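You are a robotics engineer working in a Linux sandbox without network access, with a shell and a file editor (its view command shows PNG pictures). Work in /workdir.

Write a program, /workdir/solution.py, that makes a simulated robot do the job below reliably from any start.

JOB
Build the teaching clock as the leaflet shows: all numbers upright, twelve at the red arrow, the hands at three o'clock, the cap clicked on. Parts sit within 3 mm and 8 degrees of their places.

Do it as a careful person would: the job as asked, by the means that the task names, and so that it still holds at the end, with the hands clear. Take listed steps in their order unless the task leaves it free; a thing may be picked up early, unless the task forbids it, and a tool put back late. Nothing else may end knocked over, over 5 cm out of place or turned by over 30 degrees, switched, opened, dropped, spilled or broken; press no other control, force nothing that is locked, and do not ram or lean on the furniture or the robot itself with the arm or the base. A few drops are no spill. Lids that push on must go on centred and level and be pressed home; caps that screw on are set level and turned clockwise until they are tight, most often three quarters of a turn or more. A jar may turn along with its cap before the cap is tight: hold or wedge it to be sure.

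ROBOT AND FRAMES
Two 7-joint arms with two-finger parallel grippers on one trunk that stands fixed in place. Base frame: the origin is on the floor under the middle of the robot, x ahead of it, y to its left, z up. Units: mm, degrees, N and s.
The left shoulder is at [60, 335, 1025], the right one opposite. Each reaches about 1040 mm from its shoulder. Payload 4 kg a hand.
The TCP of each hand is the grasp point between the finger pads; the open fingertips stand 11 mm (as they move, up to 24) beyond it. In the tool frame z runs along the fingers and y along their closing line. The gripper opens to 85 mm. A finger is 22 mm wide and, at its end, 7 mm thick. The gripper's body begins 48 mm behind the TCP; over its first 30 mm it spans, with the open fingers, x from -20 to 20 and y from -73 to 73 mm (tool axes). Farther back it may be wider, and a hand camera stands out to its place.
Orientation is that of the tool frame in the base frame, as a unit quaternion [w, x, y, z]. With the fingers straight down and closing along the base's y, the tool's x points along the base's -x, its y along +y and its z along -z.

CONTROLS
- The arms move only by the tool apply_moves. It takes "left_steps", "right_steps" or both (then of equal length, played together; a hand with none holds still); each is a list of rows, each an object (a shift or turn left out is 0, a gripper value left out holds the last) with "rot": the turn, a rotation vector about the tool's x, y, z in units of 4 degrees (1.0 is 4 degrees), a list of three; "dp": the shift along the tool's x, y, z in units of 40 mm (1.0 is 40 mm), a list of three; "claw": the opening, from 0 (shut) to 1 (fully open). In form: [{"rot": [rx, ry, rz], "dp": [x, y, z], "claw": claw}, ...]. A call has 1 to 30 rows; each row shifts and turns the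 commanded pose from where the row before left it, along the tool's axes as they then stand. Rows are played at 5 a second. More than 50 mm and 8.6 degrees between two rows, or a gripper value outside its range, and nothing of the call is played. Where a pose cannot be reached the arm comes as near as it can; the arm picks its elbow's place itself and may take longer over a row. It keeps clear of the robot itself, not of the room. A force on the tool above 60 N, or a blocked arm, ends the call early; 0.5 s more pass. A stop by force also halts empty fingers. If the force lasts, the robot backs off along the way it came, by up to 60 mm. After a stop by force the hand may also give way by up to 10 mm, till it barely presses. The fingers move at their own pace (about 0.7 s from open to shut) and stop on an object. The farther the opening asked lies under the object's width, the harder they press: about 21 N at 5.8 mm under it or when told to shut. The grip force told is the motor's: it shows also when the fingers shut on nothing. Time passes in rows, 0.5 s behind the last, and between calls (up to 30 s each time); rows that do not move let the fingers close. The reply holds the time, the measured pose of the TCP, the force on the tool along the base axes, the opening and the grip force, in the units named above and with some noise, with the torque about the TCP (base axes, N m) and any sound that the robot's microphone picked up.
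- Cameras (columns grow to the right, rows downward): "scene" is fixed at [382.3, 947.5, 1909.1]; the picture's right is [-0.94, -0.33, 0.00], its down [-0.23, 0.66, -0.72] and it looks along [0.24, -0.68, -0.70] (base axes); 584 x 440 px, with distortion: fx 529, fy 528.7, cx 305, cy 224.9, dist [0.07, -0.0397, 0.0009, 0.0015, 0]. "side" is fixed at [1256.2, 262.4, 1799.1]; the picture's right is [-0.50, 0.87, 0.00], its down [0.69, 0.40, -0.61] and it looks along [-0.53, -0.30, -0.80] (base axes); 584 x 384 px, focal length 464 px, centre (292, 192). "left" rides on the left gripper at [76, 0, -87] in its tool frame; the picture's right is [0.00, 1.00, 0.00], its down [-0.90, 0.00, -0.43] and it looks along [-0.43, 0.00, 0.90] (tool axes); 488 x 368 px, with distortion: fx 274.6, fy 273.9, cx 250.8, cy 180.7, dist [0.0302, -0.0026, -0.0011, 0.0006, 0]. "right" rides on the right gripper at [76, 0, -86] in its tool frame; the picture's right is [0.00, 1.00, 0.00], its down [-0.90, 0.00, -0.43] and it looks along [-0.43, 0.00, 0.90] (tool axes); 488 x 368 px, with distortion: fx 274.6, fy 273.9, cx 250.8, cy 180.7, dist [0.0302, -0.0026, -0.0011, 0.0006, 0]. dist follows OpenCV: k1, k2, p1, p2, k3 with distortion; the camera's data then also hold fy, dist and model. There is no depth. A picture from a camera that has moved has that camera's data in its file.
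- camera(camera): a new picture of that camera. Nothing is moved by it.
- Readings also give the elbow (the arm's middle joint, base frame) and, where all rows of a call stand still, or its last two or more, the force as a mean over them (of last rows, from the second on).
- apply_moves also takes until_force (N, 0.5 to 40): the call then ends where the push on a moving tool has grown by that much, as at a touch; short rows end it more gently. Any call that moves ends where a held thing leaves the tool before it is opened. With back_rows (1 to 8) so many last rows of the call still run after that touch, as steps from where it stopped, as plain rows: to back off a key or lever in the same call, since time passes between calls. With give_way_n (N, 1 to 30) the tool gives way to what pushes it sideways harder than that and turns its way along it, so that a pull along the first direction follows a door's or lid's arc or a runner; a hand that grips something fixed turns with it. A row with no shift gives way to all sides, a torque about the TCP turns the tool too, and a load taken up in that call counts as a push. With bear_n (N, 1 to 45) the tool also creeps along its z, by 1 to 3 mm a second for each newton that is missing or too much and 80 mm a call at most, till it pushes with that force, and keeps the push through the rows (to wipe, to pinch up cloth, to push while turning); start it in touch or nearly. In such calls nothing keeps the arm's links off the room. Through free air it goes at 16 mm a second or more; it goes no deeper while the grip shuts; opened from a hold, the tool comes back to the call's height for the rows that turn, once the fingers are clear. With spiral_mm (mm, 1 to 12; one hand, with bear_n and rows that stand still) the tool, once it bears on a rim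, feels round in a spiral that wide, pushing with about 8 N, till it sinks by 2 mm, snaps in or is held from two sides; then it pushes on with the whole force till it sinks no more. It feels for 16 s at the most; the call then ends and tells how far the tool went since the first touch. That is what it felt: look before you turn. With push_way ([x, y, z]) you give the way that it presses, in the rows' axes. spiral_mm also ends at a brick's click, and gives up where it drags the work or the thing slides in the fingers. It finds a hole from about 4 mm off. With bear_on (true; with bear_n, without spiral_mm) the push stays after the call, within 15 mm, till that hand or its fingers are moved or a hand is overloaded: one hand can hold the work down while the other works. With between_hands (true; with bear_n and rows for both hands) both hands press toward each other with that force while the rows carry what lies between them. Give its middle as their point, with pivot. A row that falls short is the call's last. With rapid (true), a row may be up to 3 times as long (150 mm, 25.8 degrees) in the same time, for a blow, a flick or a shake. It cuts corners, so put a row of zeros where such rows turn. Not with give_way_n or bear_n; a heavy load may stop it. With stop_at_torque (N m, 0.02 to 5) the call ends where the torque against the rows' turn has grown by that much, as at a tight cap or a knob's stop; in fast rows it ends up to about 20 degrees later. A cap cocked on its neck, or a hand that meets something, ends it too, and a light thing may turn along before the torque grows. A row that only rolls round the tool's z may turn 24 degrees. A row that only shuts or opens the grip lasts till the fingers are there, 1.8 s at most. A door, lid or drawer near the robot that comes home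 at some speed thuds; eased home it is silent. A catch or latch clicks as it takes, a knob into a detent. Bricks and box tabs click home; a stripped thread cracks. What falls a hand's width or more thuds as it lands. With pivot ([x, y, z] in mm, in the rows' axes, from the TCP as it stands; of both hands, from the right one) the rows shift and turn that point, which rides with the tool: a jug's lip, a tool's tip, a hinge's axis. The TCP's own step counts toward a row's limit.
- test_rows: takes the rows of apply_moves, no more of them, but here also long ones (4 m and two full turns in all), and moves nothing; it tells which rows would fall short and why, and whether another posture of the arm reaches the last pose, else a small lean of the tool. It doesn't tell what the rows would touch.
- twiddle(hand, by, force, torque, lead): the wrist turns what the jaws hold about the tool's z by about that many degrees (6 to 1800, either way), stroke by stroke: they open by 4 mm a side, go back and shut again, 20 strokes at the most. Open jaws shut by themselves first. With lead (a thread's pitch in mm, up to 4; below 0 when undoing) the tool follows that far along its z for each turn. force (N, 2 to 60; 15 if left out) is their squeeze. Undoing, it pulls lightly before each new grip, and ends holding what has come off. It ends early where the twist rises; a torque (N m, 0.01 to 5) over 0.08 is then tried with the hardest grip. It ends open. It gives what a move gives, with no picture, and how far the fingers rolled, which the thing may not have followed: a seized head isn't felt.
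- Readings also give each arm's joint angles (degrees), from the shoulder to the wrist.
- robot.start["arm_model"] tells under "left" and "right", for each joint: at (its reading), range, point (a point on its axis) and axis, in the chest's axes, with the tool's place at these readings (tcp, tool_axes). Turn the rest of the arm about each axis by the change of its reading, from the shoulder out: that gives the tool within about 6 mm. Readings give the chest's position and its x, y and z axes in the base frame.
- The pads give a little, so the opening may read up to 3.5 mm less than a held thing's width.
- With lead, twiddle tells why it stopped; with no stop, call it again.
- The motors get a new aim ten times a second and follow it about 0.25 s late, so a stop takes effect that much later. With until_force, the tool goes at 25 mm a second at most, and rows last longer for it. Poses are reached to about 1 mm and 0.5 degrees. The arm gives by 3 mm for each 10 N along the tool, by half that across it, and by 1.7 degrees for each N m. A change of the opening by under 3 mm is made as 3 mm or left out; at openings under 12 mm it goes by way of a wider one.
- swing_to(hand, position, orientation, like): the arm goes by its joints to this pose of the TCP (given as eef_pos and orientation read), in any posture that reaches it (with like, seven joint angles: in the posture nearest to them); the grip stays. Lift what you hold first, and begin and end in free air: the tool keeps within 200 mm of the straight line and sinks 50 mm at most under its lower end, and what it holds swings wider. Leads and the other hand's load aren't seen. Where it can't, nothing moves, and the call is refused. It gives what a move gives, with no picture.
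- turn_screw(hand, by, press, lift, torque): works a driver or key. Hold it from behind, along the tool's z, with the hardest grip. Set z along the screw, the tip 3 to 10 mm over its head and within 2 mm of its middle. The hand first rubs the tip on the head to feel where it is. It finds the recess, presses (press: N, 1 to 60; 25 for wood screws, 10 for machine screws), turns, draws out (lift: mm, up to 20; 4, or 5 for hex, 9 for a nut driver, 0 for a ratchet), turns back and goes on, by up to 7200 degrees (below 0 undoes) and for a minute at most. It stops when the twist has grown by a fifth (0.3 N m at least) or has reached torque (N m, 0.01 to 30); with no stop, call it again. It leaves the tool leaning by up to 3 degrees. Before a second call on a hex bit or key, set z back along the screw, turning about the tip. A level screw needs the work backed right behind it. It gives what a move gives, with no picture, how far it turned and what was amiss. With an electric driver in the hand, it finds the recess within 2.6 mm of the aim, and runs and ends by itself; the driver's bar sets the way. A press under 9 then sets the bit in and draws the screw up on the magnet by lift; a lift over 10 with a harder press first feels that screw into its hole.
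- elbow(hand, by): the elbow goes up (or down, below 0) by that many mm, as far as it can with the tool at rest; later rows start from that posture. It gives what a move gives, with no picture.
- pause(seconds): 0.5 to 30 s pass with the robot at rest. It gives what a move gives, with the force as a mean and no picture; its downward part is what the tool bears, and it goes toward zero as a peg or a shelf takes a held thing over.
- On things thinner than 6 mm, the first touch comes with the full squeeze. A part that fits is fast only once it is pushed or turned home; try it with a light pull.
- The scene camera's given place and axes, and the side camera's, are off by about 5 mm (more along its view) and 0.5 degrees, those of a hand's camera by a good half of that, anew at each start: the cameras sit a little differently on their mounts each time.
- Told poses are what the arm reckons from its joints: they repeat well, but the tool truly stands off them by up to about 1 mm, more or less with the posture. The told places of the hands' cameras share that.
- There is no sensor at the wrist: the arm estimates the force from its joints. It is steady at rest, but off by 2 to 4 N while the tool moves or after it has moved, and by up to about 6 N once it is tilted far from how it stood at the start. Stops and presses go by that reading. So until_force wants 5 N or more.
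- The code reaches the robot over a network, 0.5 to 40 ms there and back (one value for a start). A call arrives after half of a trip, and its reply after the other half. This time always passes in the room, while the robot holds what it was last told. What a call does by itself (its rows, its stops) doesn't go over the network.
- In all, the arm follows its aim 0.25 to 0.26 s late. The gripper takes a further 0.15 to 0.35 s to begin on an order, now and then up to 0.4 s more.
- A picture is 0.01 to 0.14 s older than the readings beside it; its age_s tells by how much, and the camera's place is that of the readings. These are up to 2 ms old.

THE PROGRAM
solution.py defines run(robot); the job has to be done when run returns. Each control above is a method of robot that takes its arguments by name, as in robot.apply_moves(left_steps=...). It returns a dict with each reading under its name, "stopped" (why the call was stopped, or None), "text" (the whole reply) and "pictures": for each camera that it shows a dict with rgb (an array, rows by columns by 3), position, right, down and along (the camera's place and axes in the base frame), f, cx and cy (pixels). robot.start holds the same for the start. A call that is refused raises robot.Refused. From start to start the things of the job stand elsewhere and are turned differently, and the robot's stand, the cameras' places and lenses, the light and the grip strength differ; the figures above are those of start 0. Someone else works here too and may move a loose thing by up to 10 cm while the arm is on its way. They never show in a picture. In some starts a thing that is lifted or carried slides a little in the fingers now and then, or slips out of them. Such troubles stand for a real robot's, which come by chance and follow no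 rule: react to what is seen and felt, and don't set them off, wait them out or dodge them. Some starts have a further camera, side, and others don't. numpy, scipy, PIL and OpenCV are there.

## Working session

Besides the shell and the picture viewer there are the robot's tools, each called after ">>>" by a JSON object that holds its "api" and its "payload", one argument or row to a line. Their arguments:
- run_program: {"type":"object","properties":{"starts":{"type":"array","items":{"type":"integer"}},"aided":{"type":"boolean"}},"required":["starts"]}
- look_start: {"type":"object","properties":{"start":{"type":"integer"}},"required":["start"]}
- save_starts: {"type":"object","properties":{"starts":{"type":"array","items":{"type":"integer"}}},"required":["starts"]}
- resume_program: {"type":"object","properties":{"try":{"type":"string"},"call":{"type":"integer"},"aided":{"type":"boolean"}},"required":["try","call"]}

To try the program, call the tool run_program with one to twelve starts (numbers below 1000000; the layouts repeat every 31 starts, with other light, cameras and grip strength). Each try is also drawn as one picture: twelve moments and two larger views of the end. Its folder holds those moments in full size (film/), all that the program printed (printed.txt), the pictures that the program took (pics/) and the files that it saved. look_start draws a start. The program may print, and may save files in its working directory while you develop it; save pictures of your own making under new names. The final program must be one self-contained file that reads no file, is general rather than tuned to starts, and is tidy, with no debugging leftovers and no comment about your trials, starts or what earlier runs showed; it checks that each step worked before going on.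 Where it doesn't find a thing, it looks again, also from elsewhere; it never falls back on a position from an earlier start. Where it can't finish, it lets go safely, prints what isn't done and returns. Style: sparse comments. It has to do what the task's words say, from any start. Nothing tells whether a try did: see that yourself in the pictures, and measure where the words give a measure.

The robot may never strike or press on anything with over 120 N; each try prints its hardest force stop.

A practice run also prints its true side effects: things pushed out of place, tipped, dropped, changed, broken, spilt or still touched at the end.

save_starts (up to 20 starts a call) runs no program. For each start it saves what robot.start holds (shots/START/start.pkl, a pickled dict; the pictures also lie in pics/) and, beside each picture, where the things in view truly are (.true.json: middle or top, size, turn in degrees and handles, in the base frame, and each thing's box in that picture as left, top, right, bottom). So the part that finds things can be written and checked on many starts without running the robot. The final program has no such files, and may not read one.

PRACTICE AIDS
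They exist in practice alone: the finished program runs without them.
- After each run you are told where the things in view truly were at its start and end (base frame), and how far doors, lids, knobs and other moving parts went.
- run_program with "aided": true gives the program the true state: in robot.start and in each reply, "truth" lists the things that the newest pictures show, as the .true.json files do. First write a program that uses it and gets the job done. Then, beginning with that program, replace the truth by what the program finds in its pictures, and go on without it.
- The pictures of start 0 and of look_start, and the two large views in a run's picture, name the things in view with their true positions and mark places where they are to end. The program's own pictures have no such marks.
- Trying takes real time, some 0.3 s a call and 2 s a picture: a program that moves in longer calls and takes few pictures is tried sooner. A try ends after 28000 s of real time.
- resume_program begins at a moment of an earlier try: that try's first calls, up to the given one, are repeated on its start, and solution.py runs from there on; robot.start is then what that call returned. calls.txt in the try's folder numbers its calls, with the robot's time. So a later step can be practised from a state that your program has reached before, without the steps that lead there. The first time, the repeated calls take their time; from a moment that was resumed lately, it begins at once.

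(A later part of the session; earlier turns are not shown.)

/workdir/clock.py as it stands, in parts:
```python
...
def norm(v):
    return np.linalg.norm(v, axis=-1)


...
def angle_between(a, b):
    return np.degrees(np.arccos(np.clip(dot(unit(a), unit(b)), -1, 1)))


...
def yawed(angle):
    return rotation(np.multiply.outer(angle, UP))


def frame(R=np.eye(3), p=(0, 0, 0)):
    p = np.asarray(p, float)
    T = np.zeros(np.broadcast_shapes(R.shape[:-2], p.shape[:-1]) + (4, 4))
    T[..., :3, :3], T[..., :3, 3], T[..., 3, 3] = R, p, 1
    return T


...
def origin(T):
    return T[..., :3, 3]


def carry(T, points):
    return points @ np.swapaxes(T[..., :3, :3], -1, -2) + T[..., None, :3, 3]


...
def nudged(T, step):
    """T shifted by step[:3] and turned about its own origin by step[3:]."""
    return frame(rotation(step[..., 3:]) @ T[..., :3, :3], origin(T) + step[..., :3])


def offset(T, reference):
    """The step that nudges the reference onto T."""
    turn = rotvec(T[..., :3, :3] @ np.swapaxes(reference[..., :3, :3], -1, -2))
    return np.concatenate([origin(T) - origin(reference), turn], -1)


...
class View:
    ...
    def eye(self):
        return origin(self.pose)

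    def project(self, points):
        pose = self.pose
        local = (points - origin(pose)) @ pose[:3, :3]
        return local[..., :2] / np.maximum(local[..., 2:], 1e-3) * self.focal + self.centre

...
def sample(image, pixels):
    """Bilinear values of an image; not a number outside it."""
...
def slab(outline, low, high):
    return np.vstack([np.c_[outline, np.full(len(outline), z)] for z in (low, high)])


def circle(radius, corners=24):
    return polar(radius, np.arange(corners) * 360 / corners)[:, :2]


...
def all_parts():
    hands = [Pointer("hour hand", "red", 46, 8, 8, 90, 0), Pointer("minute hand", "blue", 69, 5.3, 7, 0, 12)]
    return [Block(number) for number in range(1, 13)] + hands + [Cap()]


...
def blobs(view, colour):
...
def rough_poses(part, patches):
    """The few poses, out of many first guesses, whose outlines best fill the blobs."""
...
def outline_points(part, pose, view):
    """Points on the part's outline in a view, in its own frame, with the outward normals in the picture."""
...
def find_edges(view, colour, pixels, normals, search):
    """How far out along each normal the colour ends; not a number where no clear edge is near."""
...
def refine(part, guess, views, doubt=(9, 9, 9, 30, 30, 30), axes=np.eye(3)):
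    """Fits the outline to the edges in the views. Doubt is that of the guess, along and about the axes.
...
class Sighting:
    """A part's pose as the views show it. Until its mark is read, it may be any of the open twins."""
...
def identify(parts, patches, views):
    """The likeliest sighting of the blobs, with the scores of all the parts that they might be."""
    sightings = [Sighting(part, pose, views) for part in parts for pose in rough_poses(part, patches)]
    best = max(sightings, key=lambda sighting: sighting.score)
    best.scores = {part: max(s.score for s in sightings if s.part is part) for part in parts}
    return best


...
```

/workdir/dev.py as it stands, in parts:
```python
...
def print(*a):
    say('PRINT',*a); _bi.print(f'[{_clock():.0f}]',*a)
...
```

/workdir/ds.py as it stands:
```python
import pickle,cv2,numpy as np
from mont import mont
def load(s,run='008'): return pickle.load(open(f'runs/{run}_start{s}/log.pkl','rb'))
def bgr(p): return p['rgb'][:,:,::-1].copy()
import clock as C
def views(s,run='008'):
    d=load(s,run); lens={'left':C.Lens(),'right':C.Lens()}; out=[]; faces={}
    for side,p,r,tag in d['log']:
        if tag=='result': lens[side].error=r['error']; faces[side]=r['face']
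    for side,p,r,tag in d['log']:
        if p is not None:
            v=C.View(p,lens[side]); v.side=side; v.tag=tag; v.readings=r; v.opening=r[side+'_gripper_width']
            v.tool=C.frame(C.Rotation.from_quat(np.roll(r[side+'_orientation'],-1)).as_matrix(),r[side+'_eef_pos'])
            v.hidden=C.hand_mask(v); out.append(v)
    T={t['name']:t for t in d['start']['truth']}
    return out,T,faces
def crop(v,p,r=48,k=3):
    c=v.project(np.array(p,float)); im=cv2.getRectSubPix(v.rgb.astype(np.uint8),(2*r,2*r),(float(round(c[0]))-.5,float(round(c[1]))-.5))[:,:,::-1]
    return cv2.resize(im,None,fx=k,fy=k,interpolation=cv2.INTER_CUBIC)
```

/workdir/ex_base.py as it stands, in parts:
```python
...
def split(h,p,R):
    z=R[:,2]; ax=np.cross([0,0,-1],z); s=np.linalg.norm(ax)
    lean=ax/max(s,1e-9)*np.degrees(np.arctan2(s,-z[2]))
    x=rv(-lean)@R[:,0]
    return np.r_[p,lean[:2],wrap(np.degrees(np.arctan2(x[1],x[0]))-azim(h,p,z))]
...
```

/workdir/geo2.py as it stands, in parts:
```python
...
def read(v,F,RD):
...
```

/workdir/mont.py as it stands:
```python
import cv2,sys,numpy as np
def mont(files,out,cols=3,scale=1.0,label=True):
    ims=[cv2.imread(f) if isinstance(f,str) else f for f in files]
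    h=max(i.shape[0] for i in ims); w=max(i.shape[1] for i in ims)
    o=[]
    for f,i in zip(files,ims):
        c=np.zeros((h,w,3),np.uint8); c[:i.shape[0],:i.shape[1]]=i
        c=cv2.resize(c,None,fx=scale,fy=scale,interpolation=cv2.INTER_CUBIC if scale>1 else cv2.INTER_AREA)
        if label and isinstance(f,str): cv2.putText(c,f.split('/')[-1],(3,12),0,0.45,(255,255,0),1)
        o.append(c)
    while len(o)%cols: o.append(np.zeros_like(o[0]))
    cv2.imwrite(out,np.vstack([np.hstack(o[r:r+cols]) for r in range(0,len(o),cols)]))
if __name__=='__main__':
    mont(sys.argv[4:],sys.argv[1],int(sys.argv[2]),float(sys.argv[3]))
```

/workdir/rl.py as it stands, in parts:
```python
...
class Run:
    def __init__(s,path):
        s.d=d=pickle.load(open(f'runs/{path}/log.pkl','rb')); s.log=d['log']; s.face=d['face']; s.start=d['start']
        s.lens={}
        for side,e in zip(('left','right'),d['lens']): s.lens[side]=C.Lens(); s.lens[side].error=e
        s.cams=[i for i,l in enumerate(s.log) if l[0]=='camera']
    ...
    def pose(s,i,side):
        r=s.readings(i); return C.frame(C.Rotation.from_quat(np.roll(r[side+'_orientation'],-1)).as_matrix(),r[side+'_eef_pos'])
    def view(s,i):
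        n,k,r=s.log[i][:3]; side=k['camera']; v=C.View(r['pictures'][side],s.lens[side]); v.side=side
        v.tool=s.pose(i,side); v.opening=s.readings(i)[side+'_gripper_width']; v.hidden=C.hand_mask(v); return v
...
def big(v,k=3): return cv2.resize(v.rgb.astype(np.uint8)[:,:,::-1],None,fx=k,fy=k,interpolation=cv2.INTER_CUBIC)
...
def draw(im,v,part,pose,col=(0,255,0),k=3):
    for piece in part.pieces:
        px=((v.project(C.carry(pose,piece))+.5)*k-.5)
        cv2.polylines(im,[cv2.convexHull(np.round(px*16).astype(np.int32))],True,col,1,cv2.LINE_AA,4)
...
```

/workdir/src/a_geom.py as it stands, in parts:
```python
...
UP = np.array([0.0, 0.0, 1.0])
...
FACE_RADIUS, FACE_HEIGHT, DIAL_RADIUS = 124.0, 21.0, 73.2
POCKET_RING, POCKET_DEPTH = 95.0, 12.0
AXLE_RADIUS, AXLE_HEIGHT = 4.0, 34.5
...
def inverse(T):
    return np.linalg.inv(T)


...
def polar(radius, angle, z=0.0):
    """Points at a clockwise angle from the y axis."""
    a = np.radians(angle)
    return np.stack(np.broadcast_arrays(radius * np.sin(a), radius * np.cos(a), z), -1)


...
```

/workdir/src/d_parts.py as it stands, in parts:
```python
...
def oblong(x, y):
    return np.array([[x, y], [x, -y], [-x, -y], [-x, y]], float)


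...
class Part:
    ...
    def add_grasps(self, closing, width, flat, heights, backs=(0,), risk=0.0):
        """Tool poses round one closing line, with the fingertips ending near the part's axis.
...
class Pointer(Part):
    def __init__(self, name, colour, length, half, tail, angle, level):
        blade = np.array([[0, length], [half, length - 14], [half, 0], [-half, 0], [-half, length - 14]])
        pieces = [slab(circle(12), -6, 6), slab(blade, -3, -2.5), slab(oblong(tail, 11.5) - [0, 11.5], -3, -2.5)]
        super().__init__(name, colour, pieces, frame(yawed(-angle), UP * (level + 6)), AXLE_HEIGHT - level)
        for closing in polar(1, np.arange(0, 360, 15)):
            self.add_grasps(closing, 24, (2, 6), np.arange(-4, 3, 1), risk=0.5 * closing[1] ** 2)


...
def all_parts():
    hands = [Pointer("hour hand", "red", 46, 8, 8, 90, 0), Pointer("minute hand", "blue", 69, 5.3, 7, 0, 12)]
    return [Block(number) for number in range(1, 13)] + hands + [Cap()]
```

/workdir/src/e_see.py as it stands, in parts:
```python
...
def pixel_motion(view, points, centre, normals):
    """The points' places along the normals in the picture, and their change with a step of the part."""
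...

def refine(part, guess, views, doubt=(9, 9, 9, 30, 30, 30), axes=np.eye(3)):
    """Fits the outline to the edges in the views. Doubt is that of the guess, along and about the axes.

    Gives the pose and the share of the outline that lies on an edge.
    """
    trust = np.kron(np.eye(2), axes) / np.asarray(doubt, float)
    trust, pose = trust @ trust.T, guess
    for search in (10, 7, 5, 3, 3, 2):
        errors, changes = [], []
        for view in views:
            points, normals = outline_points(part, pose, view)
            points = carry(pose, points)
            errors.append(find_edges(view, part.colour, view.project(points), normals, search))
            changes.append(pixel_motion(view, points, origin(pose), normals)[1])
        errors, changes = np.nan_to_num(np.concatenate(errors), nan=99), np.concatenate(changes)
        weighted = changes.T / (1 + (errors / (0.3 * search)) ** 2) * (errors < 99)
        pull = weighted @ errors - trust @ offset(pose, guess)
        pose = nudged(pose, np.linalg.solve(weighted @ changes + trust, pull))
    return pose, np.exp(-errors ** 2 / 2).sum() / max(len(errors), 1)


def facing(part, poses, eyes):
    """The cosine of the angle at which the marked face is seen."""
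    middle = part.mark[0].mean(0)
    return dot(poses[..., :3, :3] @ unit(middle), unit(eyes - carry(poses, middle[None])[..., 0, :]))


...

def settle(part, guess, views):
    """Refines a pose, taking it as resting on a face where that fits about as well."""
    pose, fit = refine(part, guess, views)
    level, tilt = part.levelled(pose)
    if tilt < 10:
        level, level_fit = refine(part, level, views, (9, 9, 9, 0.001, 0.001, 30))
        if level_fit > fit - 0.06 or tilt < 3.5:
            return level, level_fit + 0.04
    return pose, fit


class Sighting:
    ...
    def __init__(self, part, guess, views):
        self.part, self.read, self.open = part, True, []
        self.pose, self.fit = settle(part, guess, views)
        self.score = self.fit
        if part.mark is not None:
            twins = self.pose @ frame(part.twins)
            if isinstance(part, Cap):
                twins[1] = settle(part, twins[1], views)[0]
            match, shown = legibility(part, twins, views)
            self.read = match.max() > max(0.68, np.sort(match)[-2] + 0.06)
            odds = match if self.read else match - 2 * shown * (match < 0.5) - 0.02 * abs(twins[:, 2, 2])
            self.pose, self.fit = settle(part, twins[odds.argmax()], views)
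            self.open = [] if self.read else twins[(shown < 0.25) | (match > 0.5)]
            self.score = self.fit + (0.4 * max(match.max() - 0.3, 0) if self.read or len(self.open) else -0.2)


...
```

>>> {"api": "resume_program", "payload": {
  "try": "009_start0",
  "call": 330
}}

```text
start 0: the program ran to its end; ended at 414 s after 2 calls; force stops 0; side effects: hours minute is still touched; picture: runs/012_start0/film.png
truly, at the start (base frame, mm): teaching clock face middle [666.0, 49.0, 878.0], turned -93.0 degrees; number seven block middle [586.0, 427.0, 872.0], turned -146.0 degrees; number two block middle [676.0, 343.0, 872.0], turned -48.0 degrees; number twelve block middle [719.0, 209.0, 863.0], turned 17.0 degrees; number nine block middle [793.0, 242.0, 872.0], turned -102.0 degrees; number four block middle [756.0, 290.0, 872.0], turned 69.0 degrees; number five block middle [543.0, 362.0, 860.0], turned 144.0 degrees; number one block middle [638.0, -122.0, 872.0], turned -34.0 degrees; number ten block middle [634.0, -337.0, 872.0], turned -103.0 degrees; number six block middle [695.0, -292.0, 872.0], turned 104.0 degrees; number eleven block middle [748.0, -337.0, 872.0], turned 16.0 degrees; number three block middle [559.0, -273.0, 868.0], turned -128.0 degrees; number eight block middle [693.0, -219.0, 872.0], turned 136.0 degrees; hour hand middle [777.0, 412.0, 865.0], turned -72.0 degrees; minute hand middle [741.0, -154.0, 865.0], turned -87.0 degrees; axle cap middle [796.0, -280.0, 867.0], turned 166.0 degrees
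truly, at the end (base frame, mm): teaching clock face middle [665.0, 49.0, 878.0], turned -92.0 degrees; number seven block middle [586.0, 427.0, 872.0], turned -146.0 degrees; number two block middle [708.0, -35.0, 874.0], turned -92.0 degrees; number twelve block middle [719.0, 209.0, 863.0], turned 17.0 degrees; number nine block middle [793.0, 242.0, 872.0], turned -102.0 degrees; number four block middle [756.0, 290.0, 872.0], turned 69.0 degrees; number five block middle [543.0, 362.0, 860.0], turned 144.0 degrees; number one block middle [745.0, -2.0, 874.0], turned -92.0 degrees; number ten block middle [634.0, -337.0, 872.0], turned -103.0 degrees; number six block middle [695.0, -292.0, 872.0], turned 104.0 degrees; number eleven block middle [748.0, -337.0, 872.0], turned 16.0 degrees; number three block middle [662.0, -45.0, 874.0], turned -92.0 degrees; number eight block middle [693.0, -219.0, 872.0], turned 136.0 degrees; hour hand middle [665.0, 37.0, 877.0], turned 178.0 degrees; minute hand middle [688.0, 47.0, 890.0], turned -94.0 degrees; axle cap middle [796.0, -280.0, 867.0], turned 166.0 degrees
right [661.7  50.  932.8] [0.5, 0.9, 0.1] 409.1
stopped in row 3 (right hand): it sank and bears again, or is held from two sides; the commanded pose is now the measured one
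['clock: 413.9', "right joints allow a turn about the tool's z of: [160.0, -210.0]", 'the right tool went since the first touch: [-1.8, -2.8, -22.2]', 'stopped in row 3 (right hand): it sank and bears again, or is held from two sides; the commanded pose is now the measured one']
[ -1.4         -3.         -22.2          0.46838909  -0.0469764
   0.03654993] [0.1, -0.5, -0.9] 22.2
```

```bash
cd /workdir; cat > t17.py <<'E'
from rl import *
import ds
R=Run('009_start0'); P={p.name:p for p in C.all_parts()}; ims=[]
for idx in ((148,150),(183,185)):
    views=[R.view(i) for i in idx]; spot=np.array([559,-273,868.])
    patches=[min(C.blobs(v,'red'),key=lambda b:C.norm(np.cross(b.ray,spot-v.eye))) for v in views]
    part=P['block 3']
    for g in C.rough_poses(part,patches):
        s=C.Sighting(part,g,views); print(C.angle_between(s.pose[:3,2],C.UP),s.fit,s.score,C.origin(s.pose),s.read)
    s=C.identify([part],patches,views)
    for v in views:
        k=8; im=big(v,k); draw(im,v,part,s.pose,(0,255,0),k); pts,ink=part.mark
        for p in v.project(C.carry(s.pose,pts[abs(ink)>1.2])): cv2.circle(im,tuple(np.round((p+.5)*k-.5).astype(int)),1,(255,0,0),-1)
        c=v.project(spot).astype(int); ims.append(im[(c[1]-36)*k:(c[1]+36)*k,(c[0]-36)*k:(c[0]+36)*k])
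cv2.imwrite('tmp/a.png',np.vstack([np.hstack(ims[:2]),np.hstack(ims[2:])]))
E
python t17.py
```

```text
29.525923911695134 0.7397659094917579 0.9357593610295326 [ 559.5  -272.89  870.47] True
30.532114321603476 0.7560513909119139 0.958691974290215 [ 559.3  -270.99  870.04] True
```

View /workdir/tmp/a.png

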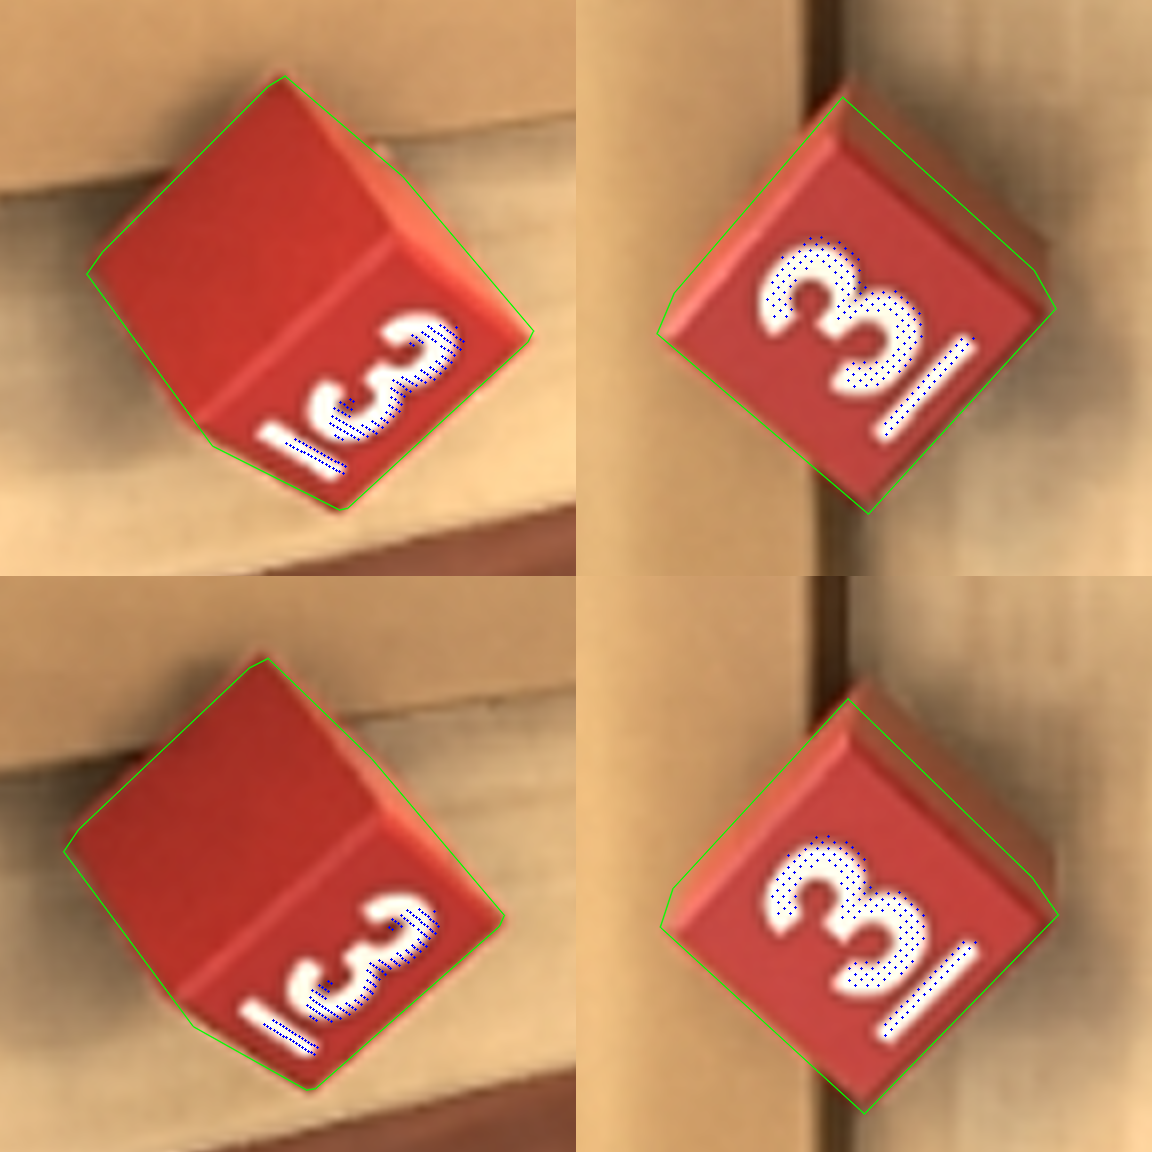

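```bash
cd /workdir; cat > t18.py <<'E'
from rl import *
R=Run('009_start0'); P={p.name:p for p in C.all_parts()}; S=pickle.load(open('tmp/held.pkl','rb')); ims=[]
print([t for t in R.start['truth'] if 'hand' in t['name'] or 'cap' in t['name']])
for i in (280,304,321,324):
    name,b,g,face,tool,fit=S[i]; v=R.view(i); k=4; im=big(v,k)
    im=(255*(im/255.)**0.7).astype(np.uint8)
    print(i,name,C.origin(g),fit)
    im2=im.copy(); draw(im2,v,P[name],tool@g,(0,255,0),k)
    ims.append(np.vstack([a[70*k:280*k,195*k:315*k] for a in (im,im2)]))
cv2.imwrite('tmp/a.png',np.hstack(ims))
E
python t18.py
```

```text
[{'name': 'hour hand', 'centre': [777.0, 412.0, 865.0], 'size': [24.0, 69.0, 12.0], 'yaw': -72.0, 'tilt': 0, 'foot_top_z': [859.0, 871.0]}, {'name': 'minute hand', 'centre': [741.0, -154.0, 865.0], 'size': [24.0, 92.0, 12.0], 'yaw': -87.0, 'tilt': 0, 'foot_top_z': [859.0, 871.0]}, {'name': 'axle cap', 'centre': [796.0, -280.0, 867.0], 'size': [20.0, 20.0, 16.0], 'yaw': 166.0, 'tilt': 0, 'foot_top_z': [859.0, 875.0]}]
280 hour hand [-0.15 -0.44 20.46] 0.7226221915729915
304 minute hand [-1.13  1.39 23.58] 0.54817158175469
321 minute hand [ 0.03  0.9  23.47] 0.7569905118416591
324 minute hand [ 0.02  0.56 23.54] 0.8106372108190715
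```

View /workdir/tmp/a.png

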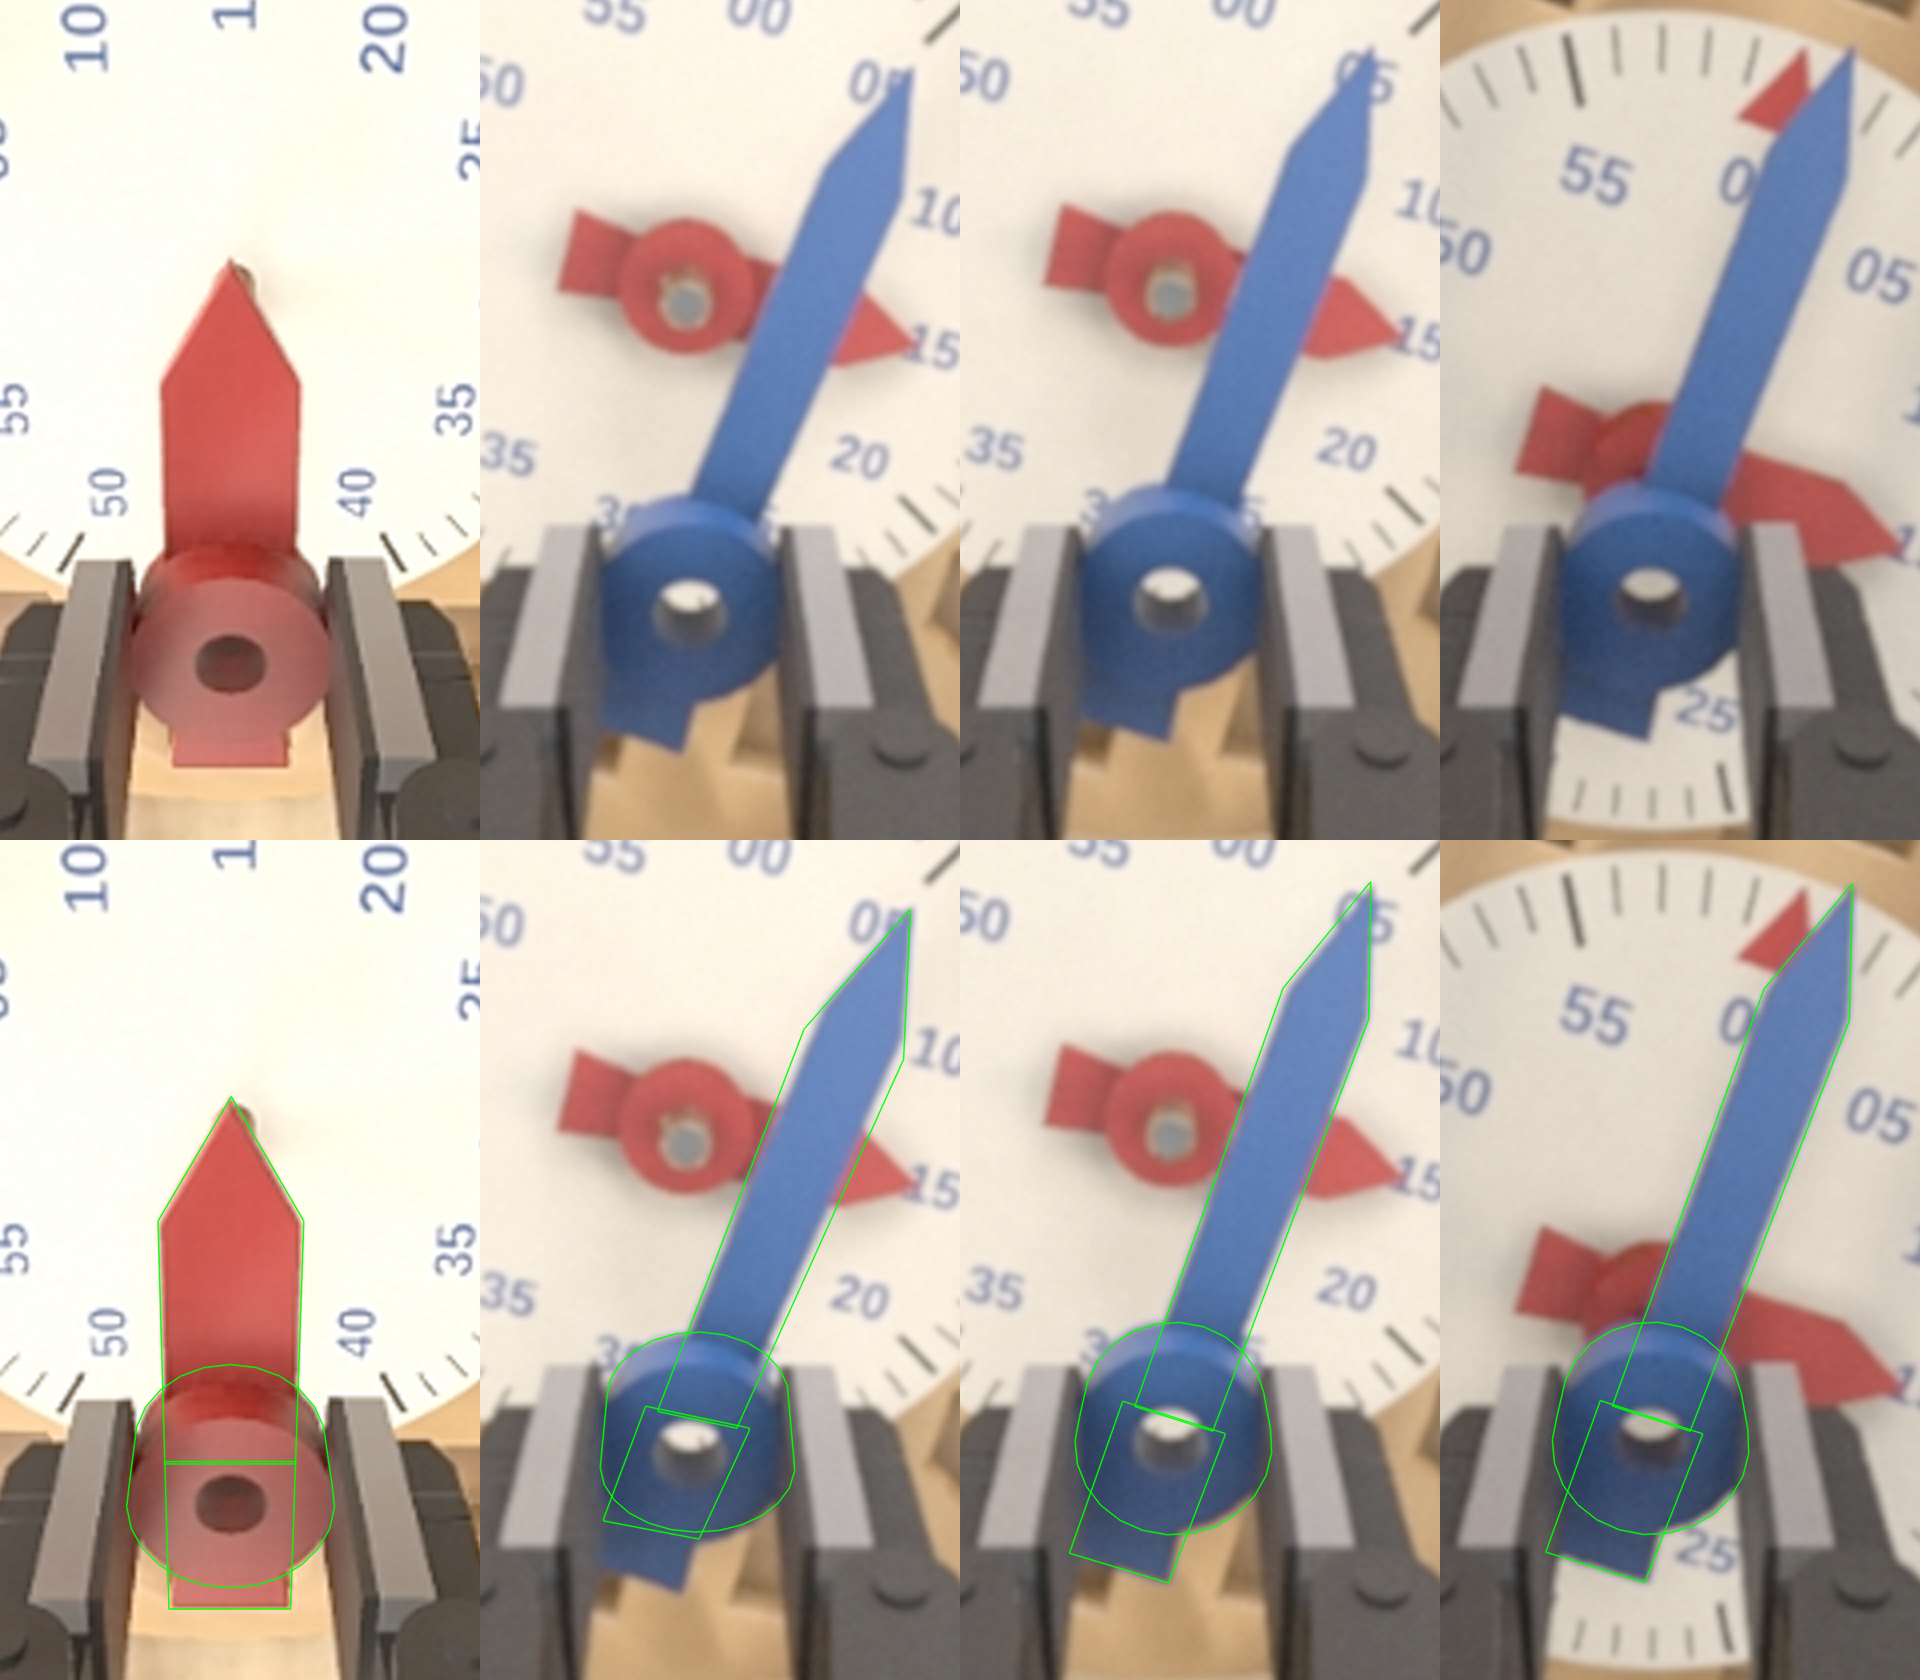

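```bash
cd /workdir; cat > t19.py <<'E'
from rl import *
import ds
from scipy.optimize import least_squares
P={p.name:p for p in C.all_parts()}
sets={'hour hand':[],'minute hand':[]}
def add(name,views,t):
    part=P[name]
    if t['tilt']>1: return
    R=C.yawed(t['yaw']); guess=C.frame(R,np.array(t['centre'])-R@part.middle)
    for side in ('left','right'):
        vs=[v for v in views if v.side==side and C.norm(v.eye-t['centre'])<270 and (np.abs(v.project(C.origin(guess))-[244,150])<[170,90]).all()]
        if len(vs)<2: continue
        pose,fit=C.refine(part,guess,vs,(9,9,9,.001,.001,30)); print(name,side,len(vs),fit,C.offset(pose,guess))
        if fit>0.6: sets[name].append([pose,vs])
for s in (5,9,10,18):
    vs,T,_=ds.views(s)
    for n in sets: add(n,vs,T[n])
R=Run('009_start0'); T={t['name']:t for t in R.start['truth']}
add('hour hand',[R.view(i) for i in (232,234,236)],T['hour hand']); add('minute hand',[R.view(i) for i in (291,293,296)],T['minute hand'])
def pieces(q):
    r,L,sh,h1,h0,t0,t1,TL,z0,z1=q
    blade=np.array([[0.3,L],[h1,L-sh],[h0,10],[-h0,10],[-h1,L-sh],[-0.3,L]])
    tail=np.array([[t0,-10],[t1,-TL],[-t1,-TL],[-t0,-10]])
    return [C.slab(C.circle(r),-6,6),C.slab(blade,z0,z1),C.slab(tail,z0,z1)]
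for name,q in (('hour hand',[12,46,14,8,8,7,8,23,-3.5,-2]),('minute hand',[12,69,14,5.3,5.3,5,7,23,-3.5,-2])):
    part=P[name]; q=np.array(q,float); S=sets[name]
    for it in range(2):
        part.pieces=pieces(q); obs=[]
        for k,(pose,vs) in enumerate(S):
            for v in vs:
                pts,n=C.outline_points(part,pose,v); px=v.project(C.carry(pose,pts)); e=C.find_edges(v,part.colour,px,n,2); g=np.isfinite(e)
                obs.append((k,v,(px+e[:,None]*n)[g]))
        def posed(x,k): return C.nudged(S[k][0],np.r_[x[10+4*k:13+4*k],0,0,x[13+4*k]])
        def res(x):
            pcs=pieces(x[:10]); out=[]
            for k,v,px in obs:
                d=[]
                for pc in pcs:
                    h=v.project(C.carry(posed(x,k),pc)); eq=C.ConvexHull(h).equations; d.append((px@eq[:,:2].T+eq[:,2]).max(1))
                out.append(np.min(d,0))
            return np.concatenate(out)
        f=least_squares(res,np.r_[q,np.zeros(4*len(S))],loss='cauchy',f_scale=0.5,diff_step=None,x_scale=1,max_nfev=12)
        q=f.x[:10]
        for k in range(len(S)): S[k][0]=posed(f.x,k)
        print(name,q,np.median(abs(f.fun)),len(f.fun),[round(s[0][2,3],1) for s in S])
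E
time python t19.py
```

```text
hour hand left 6 0.7752487913392458 [-0.52 -0.7  -0.14  0.   -0.    0.61]
minute hand right 3 0.7332145031838967 [-1.11  0.03  0.78 -0.    0.   -0.23]
hour hand left 4 0.8045447133883888 [0.34 0.17 0.27 0.   0.   1.11]
minute hand right 5 0.729952721175942 [ 0.22 -0.72  0.32 -0.   -0.    0.1 ]
minute hand right 3 0.8119627727216083 [ 0.16  0.12 -0.12 -0.   -0.   -0.38]
minute hand right 3 0.7820022335439848 [ 0.11 -0.94 -0.27 -0.   -0.   -0.2 ]
hour hand left 3 0.4737643214944361 [-0.07 -0.59  0.93  0.   -0.    0.54]
minute hand left 2 0.8878353972934062 [ 0.28 -1.07  0.3  -0.    0.    0.37]
hour hand [11.86 45.43 13.64  7.84  7.9   6.27  7.78 22.73 -2.51 -2.51] 0.2710999528063667 667 [np.float64(865.2), np.float64(865.4)]
hour hand [11.86 45.43 13.63  7.82  7.91  6.25  7.76 22.72 -2.51 -2.51] 0.28058173447681156 663 [np.float64(865.2), np.float64(865.4)]
minute hand [12.01 68.96 13.83  5.02  5.02  6.23  8.01 23.04 -3.89 -2.24] 0.2596771834826086 1449 [np.float64(865.8), np.float64(865.4), np.float64(864.9), np.float64(864.9), np.float64(865.4)]
minute hand [12.   68.78 13.58  5.03  5.02  6.26  8.08 23.1  -3.84 -2.29] 0.25880167204557836 1446 [np.float64(865.9), np.float64(865.4), np.float64(864.9), np.float64(864.9), np.float64(865.4)]
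real	0m8.700s
user	0m11.227s
sys	0m1.012s
```

```bash
cd /workdir; python - <<'E'
import re
def sub(f,a,b,n=1):
    s=open(f).read(); assert s.count(a)>=1,(f,a); open(f,'w').write(s.replace(a,b) if n==0 else s.replace(a,b,n))
sub('src/a_geom.py','95.0, 12.0','95.0, 10.0')
sub('src/e_see.py','''def refine(part, guess, views, doubt=(9, 9, 9, 30, 30, 30), axes=np.eye(3)):
    """Fits the outline to the edges in the views. Doubt is that of the guess, along and about the axes.

    Gives the pose and the share of the outline that lies on an edge.
    """
    trust = np.kron(np.eye(2), axes) / np.asarray(doubt, float)
    trust, pose = trust @ trust.T, guess
    for search in (10, 7, 5, 3, 3, 2):
''','''def numeral_misfit(block, pose, view):
    """Rows of the number's misfit and of its change with a step of the block, scaled like an edge's."""
    flat, ink = block.mark
    points = carry(pose, flat)
    around = view.project(points) + np.array([[0, 0], [1, 0], [0, 1], [-1, 0], [0, -1]])[:, None]
    grey = sample(view.rgb, around)[..., int(block.colour == "red")]
    if facing(block, pose, view.eye) < 0.3 or not np.isfinite(grey).all():
        return np.zeros((0, 7))
    rows = np.c_[-grey[0], pixel_motion(view, points, origin(pose), (grey[1:3] - grey[3:]).T / 2)[1]]
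    shading = np.c_[np.ones(len(flat)), flat[:, :2]]
    basis = np.c_[ink[:, None] * shading, shading]
    shares = np.linalg.lstsq(basis, rows, rcond=None)[0]
    rows, contrast = rows - basis @ shares, -shares[0, 0]
    return rows / (2 * contrast) if contrast > max(0.8 * rows[:, 0].std(), 4) else rows[:0]


def refine(part, guess, views, doubt=(9, 9, 9, 30, 30, 30), axes=np.eye(3), read=False, farthest=10):
    """Fits the outline, and a number that has been read, to the views.

    Doubt is that of the guess, along and about the axes. Gives the pose and the share of the outline on an edge.
    """
    trust = np.kron(np.eye(2), axes) / np.asarray(doubt, float)
    trust, pose = trust @ trust.T, guess
    for search in (farthest, 7, 5, 3, 3, 2):
''')
sub('src/e_see.py','''        pull = weighted @ errors - trust @ offset(pose, guess)
        pose = nudged(pose, np.linalg.solve(weighted @ changes + trust, pull))
''','''        pull, stiffness = weighted @ errors - trust @ offset(pose, guess), weighted @ changes + trust
        if read and isinstance(part, Block):
            rows = np.vstack([numeral_misfit(part, pose, view) for view in views])
            pull, stiffness = pull + rows[:, 0] @ rows[:, 1:], stiffness + rows[:, 1:].T @ rows[:, 1:]
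        pose = nudged(pose, np.linalg.solve(stiffness, pull))
''')
sub('src/e_see.py','''def settle(part, guess, views):
    """Refines a pose, taking it as resting on a face where that fits about as well."""
    pose, fit = refine(part, guess, views)''','''def settle(part, guess, views, read=False):
    """Refines a pose, taking it as resting on a face where that fits about as well."""
    pose, fit = refine(part, guess, views, read=read)''')
sub('src/e_see.py','''(9, 9, 9, 0.001, 0.001, 30))''','''(9, 9, 9, 0.001, 0.001, 30), read=read)''')
sub('src/e_see.py','''settle(part, twins[odds.argmax()], views)''','''settle(part, twins[odds.argmax()], views, self.read)''')
sub('src/d_parts.py','''    def __init__(self, name, colour, length, half, tail, angle, level):
        blade = np.array([[0, length], [half, length - 14], [half, 0], [-half, 0], [-half, length - 14]])
        pieces = [slab(circle(12), -6, 6), slab(blade, -3, -2.5), slab(oblong(tail, 11.5) - [0, 11.5], -3, -2.5)]
        super().__init__(name, colour, pieces, frame(yawed(-angle), UP * (level + 6)), AXLE_HEIGHT - level)
        for closing in polar(1, np.arange(0, 360, 15)):
            self.add_grasps(closing, 24, (2, 6), np.arange(-4, 3, 1), risk=0.5 * closing[1] ** 2)
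''','''    def __init__(self, name, colour, length, half, angle, level):
        blade = np.array([[0, length], [half, length - 14], [half, 0], [-half, 0], [-half, length - 14]])
        tail = np.array([[5, 0], [8, -23], [-8, -23], [-5, 0]])
        pieces = [slab(circle(12), -6, 6), slab(blade, -3.8, -2.3), slab(tail, -3.8, -2.3)]
        super().__init__(name, colour, pieces, frame(yawed(-angle), UP * (level + 6)), AXLE_HEIGHT - level)
        for closing in polar(1, np.arange(22.5, 360, 45)):
            self.add_grasps(closing, 23.2, (4.6, 6), np.arange(-4, 5, 1), (-3, 0), risk=0.5 * closing[1] ** 2)
''')
sub('src/d_parts.py','46, 8, 8, 90, 0), Pointer("minute hand", "blue", 69, 5.3, 7, 0, 12)','46, 8, 90, 0), Pointer("minute hand", "blue", 69, 5, 0, 12)')
E
./build.sh dev.py ex1.py; python t17.py; cat > t20.py <<'E'
from rl import *
import ds
P={p.name:p for p in C.all_parts()}
print([(p.name,len(p.grasps)) for p in P.values()])
W='one two three four five six seven eight nine ten eleven twelve'.split(); off={}
for s in (5,9,10,18):
    vs,T,_=ds.views(s)
    for n,w in enumerate(W,1):
        t=T.get(f'number {w} block'); part=P[f'block {n}']
        if t is None or t['tilt']>1: continue
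        guess=C.frame(C.yawed(t['yaw']),t['centre'])
        for side in ('left','right'):
            V=[v for v in vs if v.side==side and C.norm(v.eye-t['centre'])<260 and (np.abs(v.project(C.origin(guess))-[244,150])<[170,90]).all()]
            if len(V)<2: continue
            pose,fit=C.refine(part,guess,V,(9,9,9,.001,.001,30))
            if fit<0.7: continue
            q=pose
            for _ in range(5):
                r=np.vstack([C.numeral_misfit(part,q,v) for v in V]); J=r[:,[1,2,6]]
                if not len(r): break
                d=np.linalg.lstsq(J,r[:,0],rcond=None)[0]; q=C.nudged(q,np.r_[d[:2],0,0,0,d[2]])
            off.setdefault(n,[]).append(C.offset(C.inverse(pose)@q,np.eye(4))[[0,1,5]])
for n in sorted(off): print(n,len(off[n]),np.mean(off[n],0),np.std(off[n],0))
E
python t20.py
```

```text
26.7364643920625 0.6619810574593766 0.8579745089971513 [ 559.7  -272.64  870.13] True
23.564393179670095 0.7636871682044615 0.9663277515827626 [ 559.01 -271.65  868.54] True
[('block 1', 9492), ('block 2', 3936), ('block 3', 3940), ('block 4', 9492), ('block 5', 3936), ('block 6', 3940), ('block 7', 9492), ('block 8', 3936), ('block 9', 3940), ('block 10', 9492), ('block 11', 3936), ('block 12', 3940), ('hour hand', 432), ('minute hand', 1180), ('cap', 1798)]
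1 1 [-0.05 -0.   -0.73] [0. 0. 0.]
2 3 [-0.    0.08  0.29] [0.14 0.05 0.2 ]
3 2 [-0.17  0.01  0.25] [0.18 0.24 0.15]
4 4 [-0.03  0.06 -0.12] [0.19 0.19 0.52]
5 2 [0.04 0.02 0.42] [0.02 0.17 0.19]
6 3 [-0.14  0.04 -0.27] [0.18 0.06 0.24]
7 2 [-0.13  0.06  0.54] [0.02 0.07 0.09]
8 3 [ 0.09  0.03 -0.08] [0.12 0.05 0.33]
9 2 [-0.12  0.03 -0.29] [0.   0.02 0.42]
10 3 [-0.21  0.01 -0.19] [0.11 0.14 0.3 ]
11 1 [-0.09  0.07  0.24] [0. 0. 0.]
12 4 [-0.01  0.09  0.17] [0.18 0.1  0.05]
```

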